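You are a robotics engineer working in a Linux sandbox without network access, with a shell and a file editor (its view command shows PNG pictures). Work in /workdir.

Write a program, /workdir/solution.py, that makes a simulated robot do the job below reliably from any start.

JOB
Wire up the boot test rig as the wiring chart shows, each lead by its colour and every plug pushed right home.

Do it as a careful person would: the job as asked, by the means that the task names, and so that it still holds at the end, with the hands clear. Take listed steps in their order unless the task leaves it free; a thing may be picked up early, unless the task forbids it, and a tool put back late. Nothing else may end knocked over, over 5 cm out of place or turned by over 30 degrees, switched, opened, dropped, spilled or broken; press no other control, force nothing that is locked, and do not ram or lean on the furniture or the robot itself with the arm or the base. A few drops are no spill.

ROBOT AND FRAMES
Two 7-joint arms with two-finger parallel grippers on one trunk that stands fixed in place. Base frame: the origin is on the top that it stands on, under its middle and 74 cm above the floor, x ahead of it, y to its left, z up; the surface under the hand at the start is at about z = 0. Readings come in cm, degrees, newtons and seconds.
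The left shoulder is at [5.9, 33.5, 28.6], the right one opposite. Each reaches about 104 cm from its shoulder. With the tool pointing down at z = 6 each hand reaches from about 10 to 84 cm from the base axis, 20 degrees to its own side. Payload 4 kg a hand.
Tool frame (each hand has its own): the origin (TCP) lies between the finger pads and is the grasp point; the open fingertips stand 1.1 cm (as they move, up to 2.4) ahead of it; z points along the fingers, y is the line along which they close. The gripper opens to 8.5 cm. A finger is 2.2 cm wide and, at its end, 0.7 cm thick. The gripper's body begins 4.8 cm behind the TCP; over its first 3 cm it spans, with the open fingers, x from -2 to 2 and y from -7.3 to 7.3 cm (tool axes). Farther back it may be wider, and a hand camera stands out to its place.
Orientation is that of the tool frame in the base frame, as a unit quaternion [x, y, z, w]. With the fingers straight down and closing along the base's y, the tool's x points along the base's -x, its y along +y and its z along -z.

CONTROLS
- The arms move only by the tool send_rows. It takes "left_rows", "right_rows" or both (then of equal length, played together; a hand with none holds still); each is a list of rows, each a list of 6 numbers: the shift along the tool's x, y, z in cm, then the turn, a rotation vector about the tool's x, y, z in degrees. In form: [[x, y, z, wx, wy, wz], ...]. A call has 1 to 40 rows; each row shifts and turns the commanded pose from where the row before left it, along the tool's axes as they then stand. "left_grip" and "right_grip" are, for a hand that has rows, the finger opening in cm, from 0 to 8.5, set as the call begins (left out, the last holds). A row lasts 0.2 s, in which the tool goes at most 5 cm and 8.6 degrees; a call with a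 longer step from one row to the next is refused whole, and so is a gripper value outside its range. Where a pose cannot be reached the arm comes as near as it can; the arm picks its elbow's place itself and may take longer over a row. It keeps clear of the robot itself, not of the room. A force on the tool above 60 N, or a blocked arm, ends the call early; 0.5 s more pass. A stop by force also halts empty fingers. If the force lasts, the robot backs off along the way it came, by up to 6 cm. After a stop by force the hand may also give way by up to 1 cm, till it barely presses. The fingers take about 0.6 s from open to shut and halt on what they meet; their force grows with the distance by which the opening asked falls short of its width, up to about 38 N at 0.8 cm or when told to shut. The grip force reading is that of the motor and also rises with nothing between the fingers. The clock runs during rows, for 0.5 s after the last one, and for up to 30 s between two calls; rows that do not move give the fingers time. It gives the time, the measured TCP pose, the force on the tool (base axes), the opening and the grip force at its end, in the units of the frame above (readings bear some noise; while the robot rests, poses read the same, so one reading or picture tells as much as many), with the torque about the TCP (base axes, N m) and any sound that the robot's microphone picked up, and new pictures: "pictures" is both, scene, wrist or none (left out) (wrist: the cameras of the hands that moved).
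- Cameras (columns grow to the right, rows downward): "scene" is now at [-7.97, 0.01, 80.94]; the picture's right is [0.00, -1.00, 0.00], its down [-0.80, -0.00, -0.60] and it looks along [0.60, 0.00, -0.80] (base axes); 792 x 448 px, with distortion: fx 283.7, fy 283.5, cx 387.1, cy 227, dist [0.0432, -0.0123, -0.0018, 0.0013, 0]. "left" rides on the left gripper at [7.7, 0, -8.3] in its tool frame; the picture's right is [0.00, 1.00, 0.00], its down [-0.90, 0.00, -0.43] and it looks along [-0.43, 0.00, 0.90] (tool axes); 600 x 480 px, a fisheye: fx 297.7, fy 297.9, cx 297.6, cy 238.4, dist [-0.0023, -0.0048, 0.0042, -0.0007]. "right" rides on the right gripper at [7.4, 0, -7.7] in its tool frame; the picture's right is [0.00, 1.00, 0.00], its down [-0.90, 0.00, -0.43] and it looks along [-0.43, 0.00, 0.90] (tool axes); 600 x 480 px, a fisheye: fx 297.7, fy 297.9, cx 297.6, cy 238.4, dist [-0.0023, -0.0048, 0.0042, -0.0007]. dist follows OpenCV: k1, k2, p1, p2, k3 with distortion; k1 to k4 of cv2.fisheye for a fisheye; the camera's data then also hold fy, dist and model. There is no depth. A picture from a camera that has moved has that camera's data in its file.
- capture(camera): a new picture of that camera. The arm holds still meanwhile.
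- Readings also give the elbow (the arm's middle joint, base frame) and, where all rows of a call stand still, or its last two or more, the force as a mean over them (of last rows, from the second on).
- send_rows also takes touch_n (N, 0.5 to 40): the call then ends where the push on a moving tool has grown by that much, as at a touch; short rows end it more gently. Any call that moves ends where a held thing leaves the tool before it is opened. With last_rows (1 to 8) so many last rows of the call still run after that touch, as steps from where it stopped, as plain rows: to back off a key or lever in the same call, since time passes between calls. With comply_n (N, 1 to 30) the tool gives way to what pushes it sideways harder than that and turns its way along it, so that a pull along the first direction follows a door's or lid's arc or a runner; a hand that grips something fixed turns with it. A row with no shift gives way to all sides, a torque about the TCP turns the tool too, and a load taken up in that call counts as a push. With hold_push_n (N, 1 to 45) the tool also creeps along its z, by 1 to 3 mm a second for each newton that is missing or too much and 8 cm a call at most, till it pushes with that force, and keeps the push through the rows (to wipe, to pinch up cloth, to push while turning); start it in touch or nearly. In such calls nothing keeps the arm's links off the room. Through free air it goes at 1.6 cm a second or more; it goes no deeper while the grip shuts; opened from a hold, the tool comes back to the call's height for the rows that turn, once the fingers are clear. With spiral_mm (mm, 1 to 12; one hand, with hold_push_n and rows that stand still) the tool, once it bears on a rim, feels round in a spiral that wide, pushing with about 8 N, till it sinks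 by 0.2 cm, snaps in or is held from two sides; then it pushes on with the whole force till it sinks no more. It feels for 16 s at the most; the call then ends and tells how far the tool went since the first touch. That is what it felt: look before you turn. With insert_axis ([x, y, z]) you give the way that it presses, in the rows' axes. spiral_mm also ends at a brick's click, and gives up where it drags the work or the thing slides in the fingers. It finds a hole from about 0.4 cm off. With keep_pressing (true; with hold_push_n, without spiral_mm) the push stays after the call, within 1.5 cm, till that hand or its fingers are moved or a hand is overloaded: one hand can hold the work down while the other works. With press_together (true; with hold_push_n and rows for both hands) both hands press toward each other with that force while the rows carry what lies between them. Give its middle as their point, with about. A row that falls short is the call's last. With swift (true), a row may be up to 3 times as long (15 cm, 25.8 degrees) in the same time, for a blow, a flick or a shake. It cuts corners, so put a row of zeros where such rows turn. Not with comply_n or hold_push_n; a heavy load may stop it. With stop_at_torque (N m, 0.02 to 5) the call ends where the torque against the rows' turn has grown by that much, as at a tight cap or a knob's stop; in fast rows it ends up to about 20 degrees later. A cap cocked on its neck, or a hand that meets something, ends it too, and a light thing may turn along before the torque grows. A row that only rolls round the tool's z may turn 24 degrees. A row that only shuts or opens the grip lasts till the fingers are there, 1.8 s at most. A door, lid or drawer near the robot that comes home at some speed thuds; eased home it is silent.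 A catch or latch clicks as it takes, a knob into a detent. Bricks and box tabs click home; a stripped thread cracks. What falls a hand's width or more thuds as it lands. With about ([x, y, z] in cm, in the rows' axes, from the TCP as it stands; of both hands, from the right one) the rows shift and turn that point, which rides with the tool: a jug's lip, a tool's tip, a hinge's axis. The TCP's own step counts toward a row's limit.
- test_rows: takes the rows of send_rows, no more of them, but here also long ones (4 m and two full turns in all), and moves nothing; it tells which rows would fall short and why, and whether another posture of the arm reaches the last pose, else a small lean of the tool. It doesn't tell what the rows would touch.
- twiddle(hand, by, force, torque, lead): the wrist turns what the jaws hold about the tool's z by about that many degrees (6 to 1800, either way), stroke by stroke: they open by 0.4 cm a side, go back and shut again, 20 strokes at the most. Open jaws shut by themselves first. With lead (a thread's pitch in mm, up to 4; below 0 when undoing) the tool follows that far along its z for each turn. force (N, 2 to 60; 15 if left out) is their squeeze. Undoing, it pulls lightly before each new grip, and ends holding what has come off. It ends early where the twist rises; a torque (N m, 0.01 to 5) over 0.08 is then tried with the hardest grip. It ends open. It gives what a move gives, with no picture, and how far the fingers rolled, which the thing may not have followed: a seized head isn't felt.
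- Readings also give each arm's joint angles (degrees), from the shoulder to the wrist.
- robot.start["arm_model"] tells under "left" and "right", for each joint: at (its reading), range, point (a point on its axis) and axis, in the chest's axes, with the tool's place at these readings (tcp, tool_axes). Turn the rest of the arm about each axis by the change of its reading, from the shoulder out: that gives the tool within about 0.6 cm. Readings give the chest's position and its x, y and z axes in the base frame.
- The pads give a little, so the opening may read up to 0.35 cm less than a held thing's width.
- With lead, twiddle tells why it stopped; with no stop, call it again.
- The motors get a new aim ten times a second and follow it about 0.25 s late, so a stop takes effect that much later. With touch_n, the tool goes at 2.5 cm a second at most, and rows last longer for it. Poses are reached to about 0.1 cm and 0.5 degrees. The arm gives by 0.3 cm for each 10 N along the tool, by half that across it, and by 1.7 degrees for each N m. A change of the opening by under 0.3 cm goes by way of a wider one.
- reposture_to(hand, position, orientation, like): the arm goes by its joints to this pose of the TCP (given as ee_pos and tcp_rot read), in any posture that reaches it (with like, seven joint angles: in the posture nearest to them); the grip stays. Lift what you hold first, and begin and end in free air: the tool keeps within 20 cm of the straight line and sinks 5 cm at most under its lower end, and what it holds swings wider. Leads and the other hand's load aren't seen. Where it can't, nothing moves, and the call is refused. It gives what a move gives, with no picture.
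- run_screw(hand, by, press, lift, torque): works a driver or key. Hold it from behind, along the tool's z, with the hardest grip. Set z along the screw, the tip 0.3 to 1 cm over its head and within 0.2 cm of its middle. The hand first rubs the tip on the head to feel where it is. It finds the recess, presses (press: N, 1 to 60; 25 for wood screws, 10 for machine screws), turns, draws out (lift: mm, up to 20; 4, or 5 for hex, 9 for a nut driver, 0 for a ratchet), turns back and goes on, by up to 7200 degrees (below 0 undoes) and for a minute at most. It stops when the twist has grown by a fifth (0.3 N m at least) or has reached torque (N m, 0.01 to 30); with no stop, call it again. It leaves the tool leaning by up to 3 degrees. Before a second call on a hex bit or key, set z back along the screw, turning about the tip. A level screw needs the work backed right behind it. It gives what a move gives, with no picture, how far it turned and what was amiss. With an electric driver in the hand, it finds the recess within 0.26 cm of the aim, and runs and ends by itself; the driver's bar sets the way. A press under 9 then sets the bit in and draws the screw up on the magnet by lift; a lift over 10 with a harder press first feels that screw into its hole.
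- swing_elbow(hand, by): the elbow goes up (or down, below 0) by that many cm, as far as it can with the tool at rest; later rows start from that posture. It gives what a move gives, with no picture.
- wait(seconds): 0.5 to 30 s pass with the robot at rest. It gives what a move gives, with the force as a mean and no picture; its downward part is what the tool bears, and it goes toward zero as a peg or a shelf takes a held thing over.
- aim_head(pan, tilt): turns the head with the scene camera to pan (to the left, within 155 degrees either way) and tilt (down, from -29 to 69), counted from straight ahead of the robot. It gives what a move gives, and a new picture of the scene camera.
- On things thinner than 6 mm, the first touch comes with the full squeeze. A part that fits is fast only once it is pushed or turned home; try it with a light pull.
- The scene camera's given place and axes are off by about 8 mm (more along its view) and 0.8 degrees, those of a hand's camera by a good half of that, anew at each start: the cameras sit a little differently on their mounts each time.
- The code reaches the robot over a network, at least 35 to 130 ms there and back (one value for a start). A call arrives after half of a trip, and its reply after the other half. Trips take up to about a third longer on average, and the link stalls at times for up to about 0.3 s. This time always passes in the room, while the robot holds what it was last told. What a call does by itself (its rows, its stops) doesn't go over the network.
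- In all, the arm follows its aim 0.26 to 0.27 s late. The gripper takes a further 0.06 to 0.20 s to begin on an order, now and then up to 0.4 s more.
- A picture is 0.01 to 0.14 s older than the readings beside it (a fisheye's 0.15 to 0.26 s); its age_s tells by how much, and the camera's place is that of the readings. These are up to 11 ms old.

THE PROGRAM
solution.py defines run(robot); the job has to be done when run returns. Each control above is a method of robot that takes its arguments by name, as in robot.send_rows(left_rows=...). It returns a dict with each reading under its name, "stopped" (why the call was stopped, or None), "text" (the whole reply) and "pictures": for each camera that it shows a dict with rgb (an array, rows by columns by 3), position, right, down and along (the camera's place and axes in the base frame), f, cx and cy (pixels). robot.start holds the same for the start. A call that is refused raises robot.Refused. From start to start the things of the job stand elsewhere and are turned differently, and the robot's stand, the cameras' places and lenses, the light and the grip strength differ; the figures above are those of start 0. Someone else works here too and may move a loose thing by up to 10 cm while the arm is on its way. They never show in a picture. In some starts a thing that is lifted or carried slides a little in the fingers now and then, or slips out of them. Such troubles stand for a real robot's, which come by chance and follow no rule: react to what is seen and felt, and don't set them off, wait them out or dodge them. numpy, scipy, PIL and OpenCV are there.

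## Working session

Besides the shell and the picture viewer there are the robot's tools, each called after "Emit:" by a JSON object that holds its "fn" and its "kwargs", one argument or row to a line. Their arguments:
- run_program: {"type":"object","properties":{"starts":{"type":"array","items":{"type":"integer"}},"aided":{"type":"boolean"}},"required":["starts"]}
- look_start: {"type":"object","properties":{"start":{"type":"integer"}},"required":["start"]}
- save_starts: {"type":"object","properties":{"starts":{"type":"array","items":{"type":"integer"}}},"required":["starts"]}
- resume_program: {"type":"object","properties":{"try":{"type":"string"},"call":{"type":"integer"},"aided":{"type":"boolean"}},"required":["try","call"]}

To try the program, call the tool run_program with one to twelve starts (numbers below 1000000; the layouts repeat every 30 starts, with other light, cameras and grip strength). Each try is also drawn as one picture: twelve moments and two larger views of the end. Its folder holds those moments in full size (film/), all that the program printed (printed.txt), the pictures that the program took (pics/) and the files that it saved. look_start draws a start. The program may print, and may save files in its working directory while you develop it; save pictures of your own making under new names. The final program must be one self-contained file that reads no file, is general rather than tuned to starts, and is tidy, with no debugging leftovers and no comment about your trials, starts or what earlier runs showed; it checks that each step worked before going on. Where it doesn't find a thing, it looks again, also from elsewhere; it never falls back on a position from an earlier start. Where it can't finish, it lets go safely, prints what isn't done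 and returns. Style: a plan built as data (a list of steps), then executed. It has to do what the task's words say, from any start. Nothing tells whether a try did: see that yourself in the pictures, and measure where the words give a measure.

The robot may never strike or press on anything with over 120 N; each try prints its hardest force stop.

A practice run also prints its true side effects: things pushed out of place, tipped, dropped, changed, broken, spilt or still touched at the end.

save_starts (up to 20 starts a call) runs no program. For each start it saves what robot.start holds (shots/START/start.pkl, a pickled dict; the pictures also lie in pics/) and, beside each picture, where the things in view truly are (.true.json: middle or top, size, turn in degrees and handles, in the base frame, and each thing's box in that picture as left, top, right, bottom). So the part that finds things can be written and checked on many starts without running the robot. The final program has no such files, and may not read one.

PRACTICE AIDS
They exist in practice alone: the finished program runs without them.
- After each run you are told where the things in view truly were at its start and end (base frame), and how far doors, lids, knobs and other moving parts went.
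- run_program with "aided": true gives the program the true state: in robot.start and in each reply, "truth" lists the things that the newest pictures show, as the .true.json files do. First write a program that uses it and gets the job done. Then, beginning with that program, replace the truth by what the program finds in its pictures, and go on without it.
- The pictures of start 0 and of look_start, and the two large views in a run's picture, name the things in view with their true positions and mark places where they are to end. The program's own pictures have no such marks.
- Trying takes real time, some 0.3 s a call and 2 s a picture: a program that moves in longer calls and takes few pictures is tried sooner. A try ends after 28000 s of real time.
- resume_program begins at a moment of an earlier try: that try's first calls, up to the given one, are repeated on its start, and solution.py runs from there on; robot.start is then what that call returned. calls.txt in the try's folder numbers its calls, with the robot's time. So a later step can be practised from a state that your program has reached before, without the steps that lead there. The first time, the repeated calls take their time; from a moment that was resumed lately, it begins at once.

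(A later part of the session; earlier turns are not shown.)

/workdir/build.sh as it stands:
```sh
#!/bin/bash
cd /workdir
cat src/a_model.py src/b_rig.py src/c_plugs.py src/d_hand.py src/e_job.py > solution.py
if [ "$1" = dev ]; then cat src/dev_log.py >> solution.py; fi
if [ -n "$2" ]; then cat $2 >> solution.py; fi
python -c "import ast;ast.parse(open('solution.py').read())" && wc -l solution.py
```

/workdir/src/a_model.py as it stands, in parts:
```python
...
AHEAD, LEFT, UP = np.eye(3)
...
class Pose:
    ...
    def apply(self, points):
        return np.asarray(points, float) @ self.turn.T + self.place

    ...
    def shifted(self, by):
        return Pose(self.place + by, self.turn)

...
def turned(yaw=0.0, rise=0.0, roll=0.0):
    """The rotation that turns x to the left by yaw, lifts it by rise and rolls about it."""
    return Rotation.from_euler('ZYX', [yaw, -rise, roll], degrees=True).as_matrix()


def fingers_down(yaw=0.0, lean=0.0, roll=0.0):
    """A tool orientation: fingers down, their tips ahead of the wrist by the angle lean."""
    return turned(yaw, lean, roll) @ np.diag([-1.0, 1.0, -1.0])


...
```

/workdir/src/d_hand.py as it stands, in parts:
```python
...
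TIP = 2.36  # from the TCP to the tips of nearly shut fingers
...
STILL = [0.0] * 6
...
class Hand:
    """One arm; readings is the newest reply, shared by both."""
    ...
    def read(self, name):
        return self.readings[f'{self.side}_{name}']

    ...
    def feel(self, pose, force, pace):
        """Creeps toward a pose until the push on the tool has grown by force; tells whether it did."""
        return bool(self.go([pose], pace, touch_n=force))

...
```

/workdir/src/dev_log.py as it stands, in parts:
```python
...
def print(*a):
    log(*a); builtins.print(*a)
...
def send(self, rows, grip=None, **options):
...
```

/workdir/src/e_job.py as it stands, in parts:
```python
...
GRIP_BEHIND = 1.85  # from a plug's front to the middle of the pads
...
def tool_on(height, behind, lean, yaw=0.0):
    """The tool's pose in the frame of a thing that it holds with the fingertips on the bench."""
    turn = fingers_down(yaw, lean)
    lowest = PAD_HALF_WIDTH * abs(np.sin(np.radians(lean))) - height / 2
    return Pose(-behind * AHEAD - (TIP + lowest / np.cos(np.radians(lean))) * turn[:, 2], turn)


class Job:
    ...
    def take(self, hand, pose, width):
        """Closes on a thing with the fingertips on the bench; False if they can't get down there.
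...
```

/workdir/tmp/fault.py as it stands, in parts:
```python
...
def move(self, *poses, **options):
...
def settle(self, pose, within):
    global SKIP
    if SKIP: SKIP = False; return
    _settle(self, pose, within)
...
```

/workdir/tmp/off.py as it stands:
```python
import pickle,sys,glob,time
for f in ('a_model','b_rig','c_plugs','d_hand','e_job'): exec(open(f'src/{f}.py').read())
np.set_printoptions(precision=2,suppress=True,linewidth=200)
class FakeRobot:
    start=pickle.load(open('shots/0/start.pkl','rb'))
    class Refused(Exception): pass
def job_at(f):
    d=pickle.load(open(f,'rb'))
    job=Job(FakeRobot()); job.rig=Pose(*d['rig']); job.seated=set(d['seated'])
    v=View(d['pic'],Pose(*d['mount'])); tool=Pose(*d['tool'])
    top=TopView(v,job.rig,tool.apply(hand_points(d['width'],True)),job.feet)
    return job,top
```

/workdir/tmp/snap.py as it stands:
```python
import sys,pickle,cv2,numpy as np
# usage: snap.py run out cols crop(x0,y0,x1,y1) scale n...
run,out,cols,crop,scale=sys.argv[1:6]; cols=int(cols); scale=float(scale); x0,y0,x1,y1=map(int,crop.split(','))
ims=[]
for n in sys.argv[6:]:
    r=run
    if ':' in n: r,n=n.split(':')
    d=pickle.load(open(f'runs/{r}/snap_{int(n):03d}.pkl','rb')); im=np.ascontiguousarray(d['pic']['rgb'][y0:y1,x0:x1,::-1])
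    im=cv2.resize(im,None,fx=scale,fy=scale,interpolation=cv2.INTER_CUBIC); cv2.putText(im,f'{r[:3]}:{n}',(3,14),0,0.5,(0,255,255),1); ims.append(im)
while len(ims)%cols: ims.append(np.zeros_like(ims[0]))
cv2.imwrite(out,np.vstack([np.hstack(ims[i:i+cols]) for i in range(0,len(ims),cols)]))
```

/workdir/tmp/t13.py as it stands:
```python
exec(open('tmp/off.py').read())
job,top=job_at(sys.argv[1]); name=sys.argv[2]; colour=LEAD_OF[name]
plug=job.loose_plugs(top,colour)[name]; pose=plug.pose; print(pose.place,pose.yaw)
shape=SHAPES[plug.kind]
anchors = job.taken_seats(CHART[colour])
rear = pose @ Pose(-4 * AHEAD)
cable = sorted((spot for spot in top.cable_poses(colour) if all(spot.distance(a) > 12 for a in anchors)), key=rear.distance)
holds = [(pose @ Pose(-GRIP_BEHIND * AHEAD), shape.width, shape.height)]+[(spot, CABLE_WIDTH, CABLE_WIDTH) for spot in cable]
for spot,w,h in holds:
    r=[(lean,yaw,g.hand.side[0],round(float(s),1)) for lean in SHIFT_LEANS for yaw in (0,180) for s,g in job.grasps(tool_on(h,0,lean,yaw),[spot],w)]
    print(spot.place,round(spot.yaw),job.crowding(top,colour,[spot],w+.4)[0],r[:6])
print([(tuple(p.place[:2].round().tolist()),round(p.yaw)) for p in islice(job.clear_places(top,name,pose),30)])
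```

View /workdir/tmp/b.png

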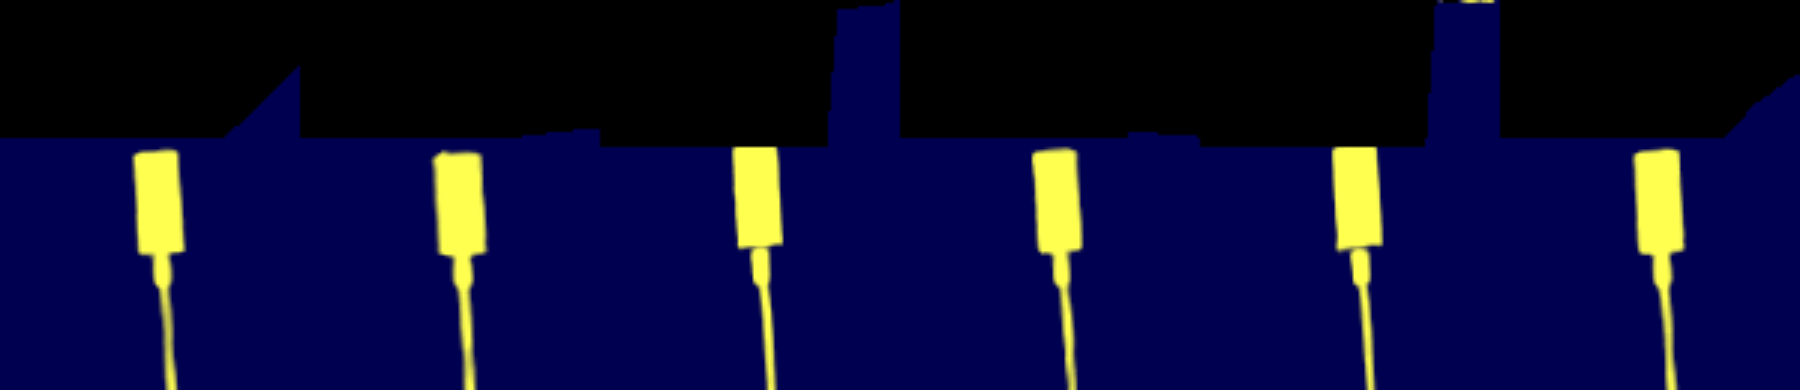

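```bash
cd /workdir; python tmp/t13.py runs/019_start86/snap_027.pkl 'supply -' | cut -c1-220; python tmp/snap.py 019_start86 tmp/a.png 2 0,0,600,480 1 25 27; cat tmp/stat.sh; grep -h -B1 "took True" runs/01[5679]*/{log,printed}.txt 2>/dev/null | grep -o " w [0-9.]* " | sort | uniq -c | awk '{printf "%s:%s ", $3,$1}'
```

```text
[33.78 17.12  0.6 ] 38.88642947392516
[32.34 15.96  0.6 ] 39 False []
[29.95 13.98  0.2 ] 36 False []
[28.74 13.17  0.2 ] 31 True [(24, 0, 'l', 4.2), (24, 0, 'r', 10.1), (-24, 180, 'r', 10.1)]
[27.93 12.69  0.2 ] 30 True [(16, 0, 'l', 3.8), (16, 0, 'r', 9.6), (24, 0, 'l', 4.1), (24, 0, 'r', 10.0), (-24, 180, 'r', 10.0)]
[27.13 12.29  0.2 ] 28 True [(0, 0, 'l', 4.9), (0, 0, 'r', 10.6), (8, 0, 'l', 3.9), (8, 0, 'r', 9.6), (16, 0, 'l', 3.5), (16, 0, 'r', 9.3)]
[26.08 11.72  0.2 ] 27 True [(0, 0, 'l', 4.6), (0, 0, 'r', 10.3), (8, 0, 'l', 3.6), (8, 0, 'r', 9.3), (-8, 0, 'l', 6.1), (-8, 0, 'r', 11.9)]
[24.63 11.16  0.2 ] 17 True [(0, 0, 'l', 4.1), (0, 0, 'r', 9.7), (8, 0, 'l', 2.6), (8, 0, 'r', 8.2), (-8, 0, 'l', 6.1), (-8, 0, 'r', 11.9)]
[23.74 10.92  0.2 ] 14 True [(0, 0, 'l', 3.7), (0, 0, 'r', 9.4), (8, 0, 'l', 2.1), (8, 0, 'r', 7.8), (-8, 0, 'l', 5.8), (-8, 0, 'r', 11.6)]
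[22.7  10.67  0.2 ] 16 True [(0, 0, 'l', 3.2), (0, 0, 'r', 8.9), (0, 180, 'r', 5.8), (8, 0, 'l', 2.0), (8, 0, 'r', 7.6), (-8, 0, 'l', 5.1)]
[21.73 10.35  0.2 ] 26 True [(0, 0, 'l', 3.0), (0, 0, 'r', 8.6), (0, 180, 'r', 8.6), (8, 0, 'l', 2.6), (8, 0, 'r', 8.3), (8, 180, 'r', 9.7)]
[20.6   9.55  0.2 ] 46 True [(0, 0, 'l', 3.0), (0, 0, 'r', 8.7), (0, 180, 'r', 8.7), (8, 0, 'l', 4.5), (8, 0, 'r', 10.2), (8, 180, 'r', 7.9)]
[19.8   8.34  0.2 ] 63 True [(0, 0, 'l', 3.7), (0, 0, 'r', 9.3), (0, 180, 'r', 9.3), (8, 0, 'l', 6.4), (8, 0, 'r', 12.1), (8, 180, 'r', 7.0)]
[19.39  7.45  0.2 ] 72 True [(0, 0, 'l', 4.2), (0, 0, 'r', 9.9), (0, 180, 'r', 9.9), (8, 0, 'l', 7.6), (8, 0, 'r', 10.4), (8, 180, 'r', 6.9)]
[19.15  6.48  0.2 ] 79 True [(0, 0, 'l', 5.0), (0, 0, 'r', 8.7), (0, 180, 'r', 10.6), (8, 0, 'l', 8.7), (8, 0, 'r', 8.5), (8, 180, 'r', 7.1)]
[19.07  5.6   0.2 ] 84 True [(0, 0, 'l', 5.7), (0, 0, 'r', 7.4), (0, 180, 'r', 11.4), (8, 0, 'l', 9.0), (8, 0, 'r', 7.0), (8, 180, 'r', 7.6)]
[18.99  4.71  0.2 ] 85 True [(0, 0, 'l', 6.5), (0, 0, 'r', 6.9), (0, 180, 'r', 12.2), (8, 0, 'l', 9.0), (8, 0, 'r', 6.5), (8, 180, 'r', 8.2)]
[18.91  3.82  0.2 ] 86 True [(0, 0, 'l', 7.3), (0, 0, 'r', 6.6), (0, 180, 'r', 13.0), (8, 0, 'l', 9.0), (8, 0, 'r', 6.1), (8, 180, 'r', 8.9)]
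[18.99  2.21  0.2 ] -75 True [(0, 0, 'l', 8.5), (0, 0, 'r', 12.9), (0, 180, 'l', 8.8), (8, 0, 'l', 4.2), (8, 0, 'r', 9.9), (8, 180, 'l', 9.0)]
[19.31  1.33  0.2 ] -63 True [(0, 0, 'l', 9.0), (0, 0, 'r', 12.2), (0, 180, 'l', 9.0), (8, 0, 'l', 5.1), (8, 0, 'r', 10.8), (8, 180, 'l', 9.0)]
[23.26 -1.98  0.2 ] -26 True [(0, 0, 'l', 9.0), (0, 0, 'r', 10.9), (0, 180, 'l', 9.0), (8, 0, 'l', 9.0), (8, 0, 'r', 10.9), (-8, 0, 'l', 9.0)]
[24.23 -2.38  0.2 ] -18 True [(0, 0, 'l', 9.0), (0, 0, 'r', 11.0), (8, 0, 'l', 9.0), (8, 0, 'r', 10.2), (-8, 0, 'l', 9.0), (-8, 0, 'r', 12.2)]
[((31.0, 21.0), 0), ((29.0, 17.0), 0), ((29.0, 19.0), 0), ((31.0, 21.0), 19), ((29.0, 17.0), 19), ((29.0, 19.0), 19), ((29.0, 21.0), 0), ((31.0, 23.0), 0), ((27.0, 17.0), 0), ((27.0, 19.0), 0), ((29.0, 21.0), 19), ((31.0
cd /workdir; rm -f tmp/top_*.png
A=("$@"); [ ${#A[@]} = 0 ] && A=(runs/008_start1 runs/014* runs/015*)
printf '%s/snap*\n' "${A[@]}" | xargs -P2 -I{} sh -c 'python tmp/tp.py "{}" > tmp/o_$(echo "{}" | cut -d/ -f2).txt'
cat $(for a in "${A[@]}"; do echo tmp/o_$(basename $a).txt; done) > tmp/o.txt
grep -E 'FALSE|KIND|MISSED' tmp/o.txt
python - <<'PY'
import re,numpy as np,collections
np.set_printoptions(precision=2,suppress=True)
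by=collections.defaultdict(list)
for l in open('/workdir/tmp/o.txt'):
    m=re.match(r"(\S+) (\d+) ok (\w+) (\w+) (\{.*\}) \[(.*?)\] (\S+) h(\d+) a(\d+)",l)
    if m:
        sc=eval(m[5]); e=list(map(float,m[6].split())); mg=sc[m[4]]-max([v for k,v in sc.items() if k!=m[4]] or [0])
        by[m[3],m[4]].append([sc[m[4]],mg,*e,float(m[7])])
for k,v in sorted(by.items()):
    v=np.array(v); print(k,len(v),*[f'{n} {np.percentile(v[:,i],[0,5,50,95,100])}' for i,n in enumerate(['score','margin','x','y','yaw'])])
PY
0.19:2 0.2:2 0.22:1 0.24:3 0.25:2 0.26:1 0.27:2 0.28:7 0.29:1 0.3:2 0.31:1 0.55:2 0.57:1 0.59:2 0.6:3 1.12:1 1.13:2 1.14:11 1.15:10 1.16:26 1.17:18 1.18:20 1.19:29 1.2:20 1.21:17 1.22:11 1.23:2 1.24:4 1.25:4 1.26:6 1.27:11 1.28:10 1.29:16 1.3:13 1.31:11 1.32:5 1.33:6 1.34:5 1.35:2 1.56:2 1.57:5 1.58:12 1.59:21 1.6:17 1.61:27 1.62:13 
```

View /workdir/tmp/a.png

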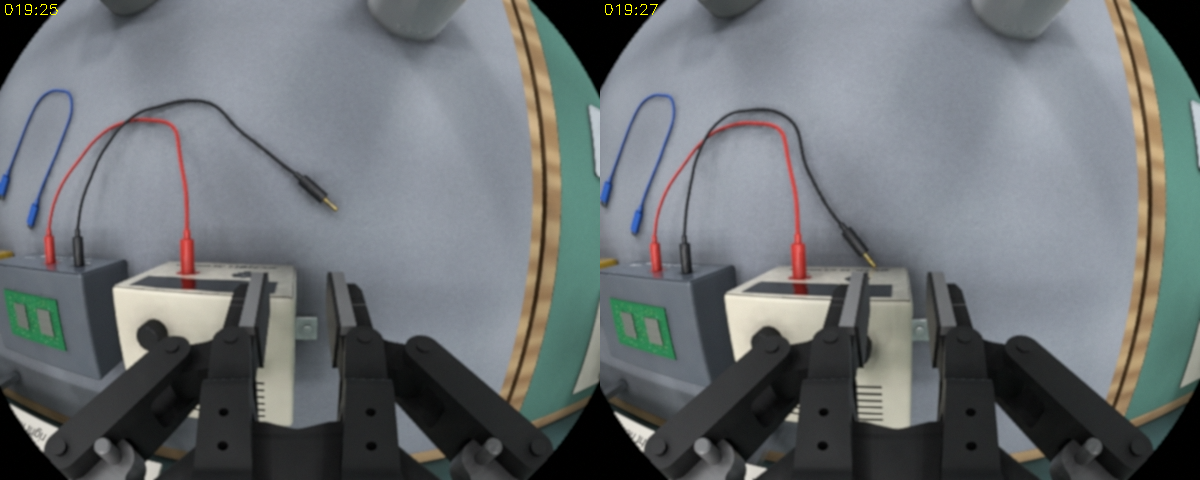

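```bash
cd /workdir; grep " 530.4 s" runs/019_start67/calls.txt; cat > tmp/exp3.py <<'EOF'
def run(robot):
    hand = Hand.__new__(Hand)
    side = min(('left', 'right'), key=lambda s: robot.start[s + '_ee_pos'][2])
    hand.robot, hand.side, hand.readings, hand.mount = robot, side, dict(robot.start), None
    def true(tag):
        r = hand.send([STILL], pictures='wrist')
        t = [x for x in r['truth'] if 'blue slim' in x['name']][0]
        print(tag, hand.pose.place.round(2), hand.read('force'), hand.read('grip_width'), t)
        turn = turned(t['yaw'] + 90)
        return Pose(np.array([*t['centre'][:2], 0.4]) + turn[:, 0] * 1.43, turn)
    pose = true('start')
    for force in (5, 12):
        tool = Pose(pose.apply(-1.3 * AHEAD) * (1, 1, 0) + UP * (TIP + 0.8), fingers_down(pose.yaw))
        hand.move(tool.shifted(UP * 5), tool.shifted(UP * 1.2), pace=2.0, grip=0.0)
        hand.settle(tool.shifted(UP * 1.2), 0.1)
        print(hand.feel(tool.shifted(-UP * 0.5), force, 0.15))
        true('pressed')
        hand.move(tool.shifted(UP * 6), pace=1.0, grip=2.3)
        pose = true('lifted')
        hand.send([STILL] * 25)
        pose = true('later')
    job = Job.__new__(Job)
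    try:
        print(job.take(hand, pose @ tool_on(0.8, GRIP_BEHIND, 8), 1.3))
        true('taken')
        hand.move(hand.pose.shifted(UP * 5))
        true('up')
    except Setback as e:
        print(e)
EOF
./build.sh final tmp/exp3.py
```

```text
314 530.4 s send_rows
1148 solution.py
```

```bash
cd /workdir && cat build.sh && wc -l src/*.py && cat tmp/exp3.py && ls runs | tail -20
```

```text
#!/bin/bash
cd /workdir
cat src/a_model.py src/b_rig.py src/c_plugs.py src/d_hand.py src/e_job.py > solution.py
if [ "$1" = dev ]; then cat src/dev_log.py >> solution.py; fi
if [ -n "$2" ]; then cat $2 >> solution.py; fi
python -c "import ast;ast.parse(open('solution.py').read())" && wc -l solution.py
  169 src/a_model.py
  137 src/b_rig.py
  219 src/c_plugs.py
  141 src/d_hand.py
   74 src/dev_log.py
   61 src/dev_truth.py
  453 src/e_job.py
 1254 total
def run(robot):
    hand = Hand.__new__(Hand)
    side = min(('left', 'right'), key=lambda s: robot.start[s + '_ee_pos'][2])
    hand.robot, hand.side, hand.readings, hand.mount = robot, side, dict(robot.start), None
    def true(tag):
        r = hand.send([STILL], pictures='wrist')
        t = [x for x in r['truth'] if 'blue slim' in x['name']][0]
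        print(tag, hand.pose.place.round(2), hand.read('force'), hand.read('grip_width'), t)
        turn = turned(t['yaw'] + 90)
        return Pose(np.array([*t['centre'][:2], 0.4]) + turn[:, 0] * 1.43, turn)
    pose = true('start')
    for force in (5, 12):
        tool = Pose(pose.apply(-1.3 * AHEAD) * (1, 1, 0) + UP * (TIP + 0.8), fingers_down(pose.yaw))
        hand.move(tool.shifted(UP * 5), tool.shifted(UP * 1.2), pace=2.0, grip=0.0)
        hand.settle(tool.shifted(UP * 1.2), 0.1)
        print(hand.feel(tool.shifted(-UP * 0.5), force, 0.15))
        true('pressed')
        hand.move(tool.shifted(UP * 6), pace=1.0, grip=2.3)
        pose = true('lifted')
        hand.send([STILL] * 25)
        pose = true('later')
    job = Job.__new__(Job)
    try:
        print(job.take(hand, pose @ tool_on(0.8, GRIP_BEHIND, 8), 1.3))
        true('taken')
        hand.move(hand.pose.shifted(UP * 5))
        true('up')
    except Setback as e:
        print(e)
016_start59
017_start31
017_start34
017_start35
017_start39
017_start41
017_start42
017_start43
017_start49
017_start50
017_start55
017_start57
017_start70
018_start70
019_start60
019_start62
019_start67
019_start69
019_start75
019_start86
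```

```bash
cd /workdir && cat src/a_model.py src/b_rig.py
```

```text
"""Wires the boot test rig as its chart shows.

The head camera finds the rig roughly. Each hand camera then pictures the sockets from several
sides, which gives the rig's exact place and the camera's true seat on its mount. Each plug is
found on the bench by its colour and shape, gripped from above, pushed into its socket until it
snaps, tugged lightly and let go. Last, all plugs are looked over and any that isn't home is redone.

Lengths are in cm, angles in degrees, forces in newtons. A pose is a place and a rotation matrix in
the base frame. A plug's own frame lies in the middle of its body's front face, x along the pin.
"""
from collections import Counter, namedtuple
from itertools import combinations, islice, permutations, product

import cv2
import numpy as np
from scipy.ndimage import map_coordinates
from scipy.optimize import least_squares
from scipy.spatial.transform import Rotation

# ------------------------------------------------------------------------------------------------
# The equipment. The rig's frame lies on the bench under the tester's + socket, x into the boxes.

Shape = namedtuple('Shape', 'length width height corner pin')
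SHAPES = {
    'banana': Shape(length=2.8, width=1.2, height=1.2, corner=0.6, pin=1.6),
    'wide': Shape(length=2.68, width=1.6, height=0.9, corner=0.2, pin=0.9),
    'slim': Shape(length=2.65, width=1.3, height=0.8, corner=0.2, pin=0.7),
}
SLEEVE_LENGTH, SLEEVE_WIDTH, CABLE_WIDTH = 0.85, 0.6, 0.4

Box = namedtuple('Box', 'right left height depth paint')
BOXES = {
    'supply': Box(12.6, 25.2, 10.9, 10.0, (200, 195, 175)),
    'tester': Box(-9.3, 7.3, 8.0, 10.0, (75, 80, 90)),
    'meter': Box(-24.3, -14.6, 9.2, 7.0, (160, 130, 30)),
    'charger': Box(-37.8, -30.0, 8.0, 8.8, (150, 152, 145)),
}
Socket = namedtuple('Socket', 'box y kind ring')
RED_RING, BLACK_RING = (170, 45, 40), (41, 41, 44)
SOCKETS = {
    'supply -': Socket('supply', 21.4, 'banana', BLACK_RING),
    'supply +': Socket('supply', 16.6, 'banana', RED_RING),
    'tester -': Socket('tester', 4.5, 'banana', BLACK_RING),
    'tester +': Socket('tester', 0.0, 'banana', RED_RING),
    'tester USB': Socket('tester', -6.0, 'slim', None),
    'meter OUT': Socket('meter', -17.1, 'wide', None),
    'meter IN': Socket('meter', -21.9, 'slim', None),
    'charger 5V': Socket('charger', -34.0, 'wide', None),
}
SOCKET_HEIGHT = 5.0
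BENCH_LEFT, BENCH_RIGHT = 55.0, -65.0  # a wall rises from the right edge

# The wiring chart: each lead's colour and the sockets that it joins, the left one first.
CHART = {
    'black': ('supply -', 'tester -'),
    'red': ('supply +', 'tester +'),
    'blue': ('tester USB', 'meter OUT'),
    'white': ('meter IN', 'charger 5V'),
}
LEAD_OF = {name: colour for colour, names in CHART.items() for name in names}

AHEAD, LEFT, UP = np.eye(3)


class Setback(Exception):
    """A step didn't work out."""


# ------------------------------------------------------------------------------------------------
# Poses and cameras

class Pose:
    def __init__(self, place=(0, 0, 0), turn=None):
        self.place = np.array(place, float)
        self.turn = np.eye(3) if turn is None else np.array(turn, float)

    def __matmul__(self, other):
        return Pose(self.apply(other.place), self.turn @ other.turn)

    def apply(self, points):
        return np.asarray(points, float) @ self.turn.T + self.place

    def inverse(self):
        return Pose(-self.turn.T @ self.place, self.turn.T)

    def shifted(self, by):
        return Pose(self.place + by, self.turn)

    def toward(self, other, part):
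        swing = Rotation.from_matrix(self.turn.T @ other.turn).as_rotvec()
        return Pose(self.place + part * (other.place - self.place),
                    self.turn @ Rotation.from_rotvec(part * swing).as_matrix())

    def distance(self, other):
        return float(np.linalg.norm(self.place - other.place))

    def angle(self, other):
        return float(np.degrees(Rotation.from_matrix(self.turn.T @ other.turn).magnitude()))

    @property
    def yaw(self):
        return float(np.degrees(np.arctan2(self.turn[1, 0], self.turn[0, 0])))


def turned(yaw=0.0, rise=0.0, roll=0.0):
    """The rotation that turns x to the left by yaw, lifts it by rise and rolls about it."""
    return Rotation.from_euler('ZYX', [yaw, -rise, roll], degrees=True).as_matrix()


def fingers_down(yaw=0.0, lean=0.0, roll=0.0):
    """A tool orientation: fingers down, their tips ahead of the wrist by the angle lean."""
    return turned(yaw, lean, roll) @ np.diag([-1.0, 1.0, -1.0])


def nudge(values):
    """The pose for three shifts and a rotation vector."""
    return Pose(values[:3], Rotation.from_rotvec(values[3:], degrees=True).as_matrix())


class View:
    """A picture with its camera; mount is the camera's true pose relative to the stated one."""

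    def __init__(self, picture, mount=None):
        self.picture = picture
        self.rgb = picture['rgb']
        axes = np.array([picture['right'], picture['down'], picture['along']], float).T
        self.stated = Pose(picture['position'], Rotation.from_matrix(axes).as_matrix())
        self.camera = self.stated @ (mount or Pose())
        self.focal = np.array([picture['f'], picture.get('fy', picture['f'])], float)
        self.middle = np.array([picture['cx'], picture['cy']], float)
        self.dist = np.array(picture['dist'], float)
        self.fisheye = picture['model'] == 'fisheye'

    def project(self, points, camera=None):
        x, y, z = np.moveaxis((camera or self.camera).inverse().apply(points), -1, 0)
        k = self.dist
        if self.fisheye:
            radius = np.hypot(x, y) + 1e-9
            t = np.minimum(np.arctan2(radius, z), 1.5)
            t2 = t * t
            gain = t * (1 + t2 * (k[0] + t2 * (k[1] + t2 * (k[2] + t2 * k[3])))) / radius
            flat = x * gain, y * gain
        else:
            x, y = x / np.maximum(z, 1e-3), y / np.maximum(z, 1e-3)
            r2 = np.minimum(x * x + y * y, 3.0)
            gain = 1 + r2 * (k[0] + r2 * (k[1] + r2 * k[4]))
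            flat = (x * gain + 2 * k[2] * x * y + k[3] * (r2 + 2 * x * x),
                    y * gain + 2 * k[3] * x * y + k[2] * (r2 + 2 * y * y))
        return np.stack(flat, -1) * self.focal + self.middle

    def shows(self, pixels, margin=0):
        """Which pixels lie in the picture, and for a fisheye within its lit circle."""
        rows, columns = self.rgb.shape[:2]
        inside = np.all((pixels >= margin) & (pixels <= [columns - 1 - margin, rows - 1 - margin]), -1)
        if self.fisheye:
            inside &= np.linalg.norm(pixels - self.middle, axis=-1) < 1.06 * self.focal[0] - margin
        return inside

    def sample(self, pixels, image=None):
        pixels = pixels.astype(np.float32)
        image = self.rgb if image is None else image
        return cv2.remap(image, pixels[..., 0], pixels[..., 1], cv2.INTER_LINEAR).astype(np.float32)


def grid(corner, across, down, columns, rows):
    return (np.asarray(corner, float) + np.arange(columns)[None, :, None] * across
            + np.arange(rows)[:, None, None] * down)


# ------------------------------------------------------------------------------------------------
# Finding the rig

def rough_rig(view):
    """The rig's pose to a cm or two, by the tester's green board and the meter's yellow top."""
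    step, far, left = 0.25, 75.0, 40.0
    marks = [  # height, colour test, extent in x and in y
        (8.3, lambda r, g, b: g - np.maximum(r, b) > 0.18 * g + 3, (2.6, 7.7), (-5.8, 3.7)),
        (9.1, lambda r, g, b: np.minimum(r, g) - b > 0.35 * g + 3, (0.0, 7.0), (-24.3, -14.6)),
    ]
    spots = grid((11, 7, 0), -LEFT * step, -AHEAD * step, 140, 52)
    scores = []
    for height, test, xs, ys in marks:
        pixels = view.project(grid((far, left, height), -LEFT * step, -AHEAD * step, 400, 240))
        found = test(*np.moveaxis(view.sample(pixels), -1, 0)).astype(np.float32)
        outside = np.maximum.reduce([xs[0] - spots[..., 0], spots[..., 0] - xs[1],
                                     ys[0] - spots[..., 1], spots[..., 1] - ys[1]])
        rim = (outside > 0) & (outside < 2) & (spots[..., 0] > xs[0])
        kernel = (outside <= 0) / np.sum(outside <= 0) - 0.5 * rim / rim.sum()
        scores.append(cv2.matchTemplate(found, kernel.astype(np.float32), cv2.TM_CCORR))
    row, column = np.unravel_index(np.argmax(sum(scores)), scores[0].shape)
    if min(score[row, column] for score in scores) < 0.3:
        return None
    return Pose((far - 11 - row * step, left - 7 - column * step, 0))


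def socket_spot(name):
    return np.array([0, SOCKETS[name].y, SOCKET_HEIGHT])


def socket_template(name, step):
    """A socket as seen square on: a dark hole in a metal rim, on a ring or the box's paint."""
    socket = SOCKETS[name]
    half = np.round(np.array([1.2, 1.2] if socket.ring else [0.64, 1.0]) / step).astype(int)
    z, y = np.mgrid[-half[0]:half[0] + 1, -half[1]:half[1] + 1] * step
    if socket.ring:
        outside = np.hypot(y, z) - 0.24
        layers = [(0.76, socket.ring)]
    else:
        width, height = (0.63, 0.26) if socket.kind == 'wide' else (0.46, 0.16)
        outside = np.maximum(abs(y) - width, abs(z) - height)
        layers = []
    image = np.zeros(y.shape + (3,)) + BOXES[socket.box].paint
    for reach, paint in layers + [(0.08, (120, 120, 120)), (0.0, (30, 30, 35))]:
        cover = np.clip(0.5 - (outside - reach) / step, 0, 1)[..., None]
        image += cover * (paint - image)
    return cv2.GaussianBlur(image.astype(np.float32), (0, 0), 0.05 / step)


def socket_scores(view, rig, name, step, reach):
    """How well a socket matches at each shift across the rig's face, up to reach either way."""
    template = socket_template(name, step)
    rows, columns = np.array(template.shape[:2]) + 2 * round(reach / step)
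    corner = socket_spot(name) + step * (LEFT * (columns - 1) + UP * (rows - 1)) / 2
    patch = view.sample(view.project(rig.apply(grid(corner, -LEFT * step, -UP * step, columns, rows))))
    return cv2.matchTemplate(patch, template, cv2.TM_CCOEFF_NORMED)


def peak(scores, step):
    """The best score and its shift across the face, finer than a step; no score at the map's edge."""
    row, column = np.unravel_index(np.argmax(scores), scores.shape)
    middle = len(scores) // 2
    if max(abs(row - middle), abs(column - middle)) >= middle:
        return 0.0, np.zeros(3)
    shift = np.zeros(3)
    for axis, index, (a, b, c) in ((UP, row, scores[row - 1:row + 2, column]),
                                   (LEFT, column, scores[row, column - 1:column + 2])):
        shift -= axis * step * (index - middle + 0.5 * (a - c) / min(a - 2 * b + c, -1e-6))
    return float(scores[row, column]), shift


def sockets_in(view, rig):
    spots = {name: rig.apply(socket_spot(name)) for name in SOCKETS}
    sight = {name: spot - view.camera.place for name, spot in spots.items()}
    return [name for name in SOCKETS if view.shows(view.project(spots[name]), 12)
            and sight[name] @ rig.turn[:, 0] > 0.45 * np.linalg.norm(sight[name])]


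def line_up(view, rig):
    """The rig, shifted to where its row of sockets best fits this one picture."""
    names = sockets_in(view, rig)
    best, pose = 0.0, rig
    for depth in np.arange(-3.6, 3.7, 0.6) if names else ():
        trial = rig @ Pose(depth * AHEAD)
        maps = [socket_scores(view, trial, name, 0.1, 4.0) for name in names]
        score, shift = peak(sum(cv2.GaussianBlur(np.maximum(m, 0) ** 3, (0, 0), 1.5) for m in maps), 0.1)
        if score > best:
            best, pose = score, trial @ Pose(shift)
    return pose


def sight_sockets(view, rig, reach):
    """The pixels of the sockets that show clearly near where they are expected."""
    found = {}
    for name in sockets_in(view, rig):
        score, shift = peak(socket_scores(view, rig, name, 0.04, reach), 0.04)
        if score > 0.8:
            found[name] = view.project(rig.apply(socket_spot(name) + shift))
    return found


def adjust(sightings, rough):
    """Fits the rig's pose and the hand cameras' mounts to sightings (side, view, {socket: pixel}).

    Returns them with the number of sightings that agree, per side.
    """
    spread = np.array([3, 3, 0.1, 0.01, 0.01, 2] + [1, 1, 1, 0.7, 0.7, 0.7] * 2)

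    def unpack(values):
        return rough @ nudge(values[:6]), {'left': nudge(values[6:12]), 'right': nudge(values[12:])}

    def misses(values):
        rig, mounts = unpack(values)
        return [(side, view.project(rig.apply([socket_spot(name) for name in found]), view.stated @ mounts[side])
                 - list(found.values())) for side, view, found in sightings if found]

    def residuals(values):
        return np.concatenate([miss.ravel() / 0.3 for _, miss in misses(values)] + [values / spread])

    values = np.zeros(18)
    for loss, scale in (('soft_l1', 3.0), ('cauchy', 2.0)):
        values = least_squares(residuals, values, loss=loss, f_scale=scale).x
    agreeing = {'left': 0, 'right': 0}
    for side, miss in misses(values):
        agreeing[side] += int(np.sum(np.linalg.norm(miss, axis=1) < 1.0))
    return *unpack(values), agreeing


def calibrate(pictures, rough):
    """The rig's pose and the cameras' mounts from pictures (side, picture) of the sockets."""
    views = [(side, View(picture)) for side, picture in pictures]
    rig, mounts, _ = adjust([(side, view, sight_sockets(view, line_up(view, rough), 0.6))
                             for side, view in views], rough)
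    views = [(side, View(picture, mounts[side])) for side, picture in pictures]
    return adjust([(side, view, sight_sockets(view, rig, 0.4)) for side, view in views], rough)
```

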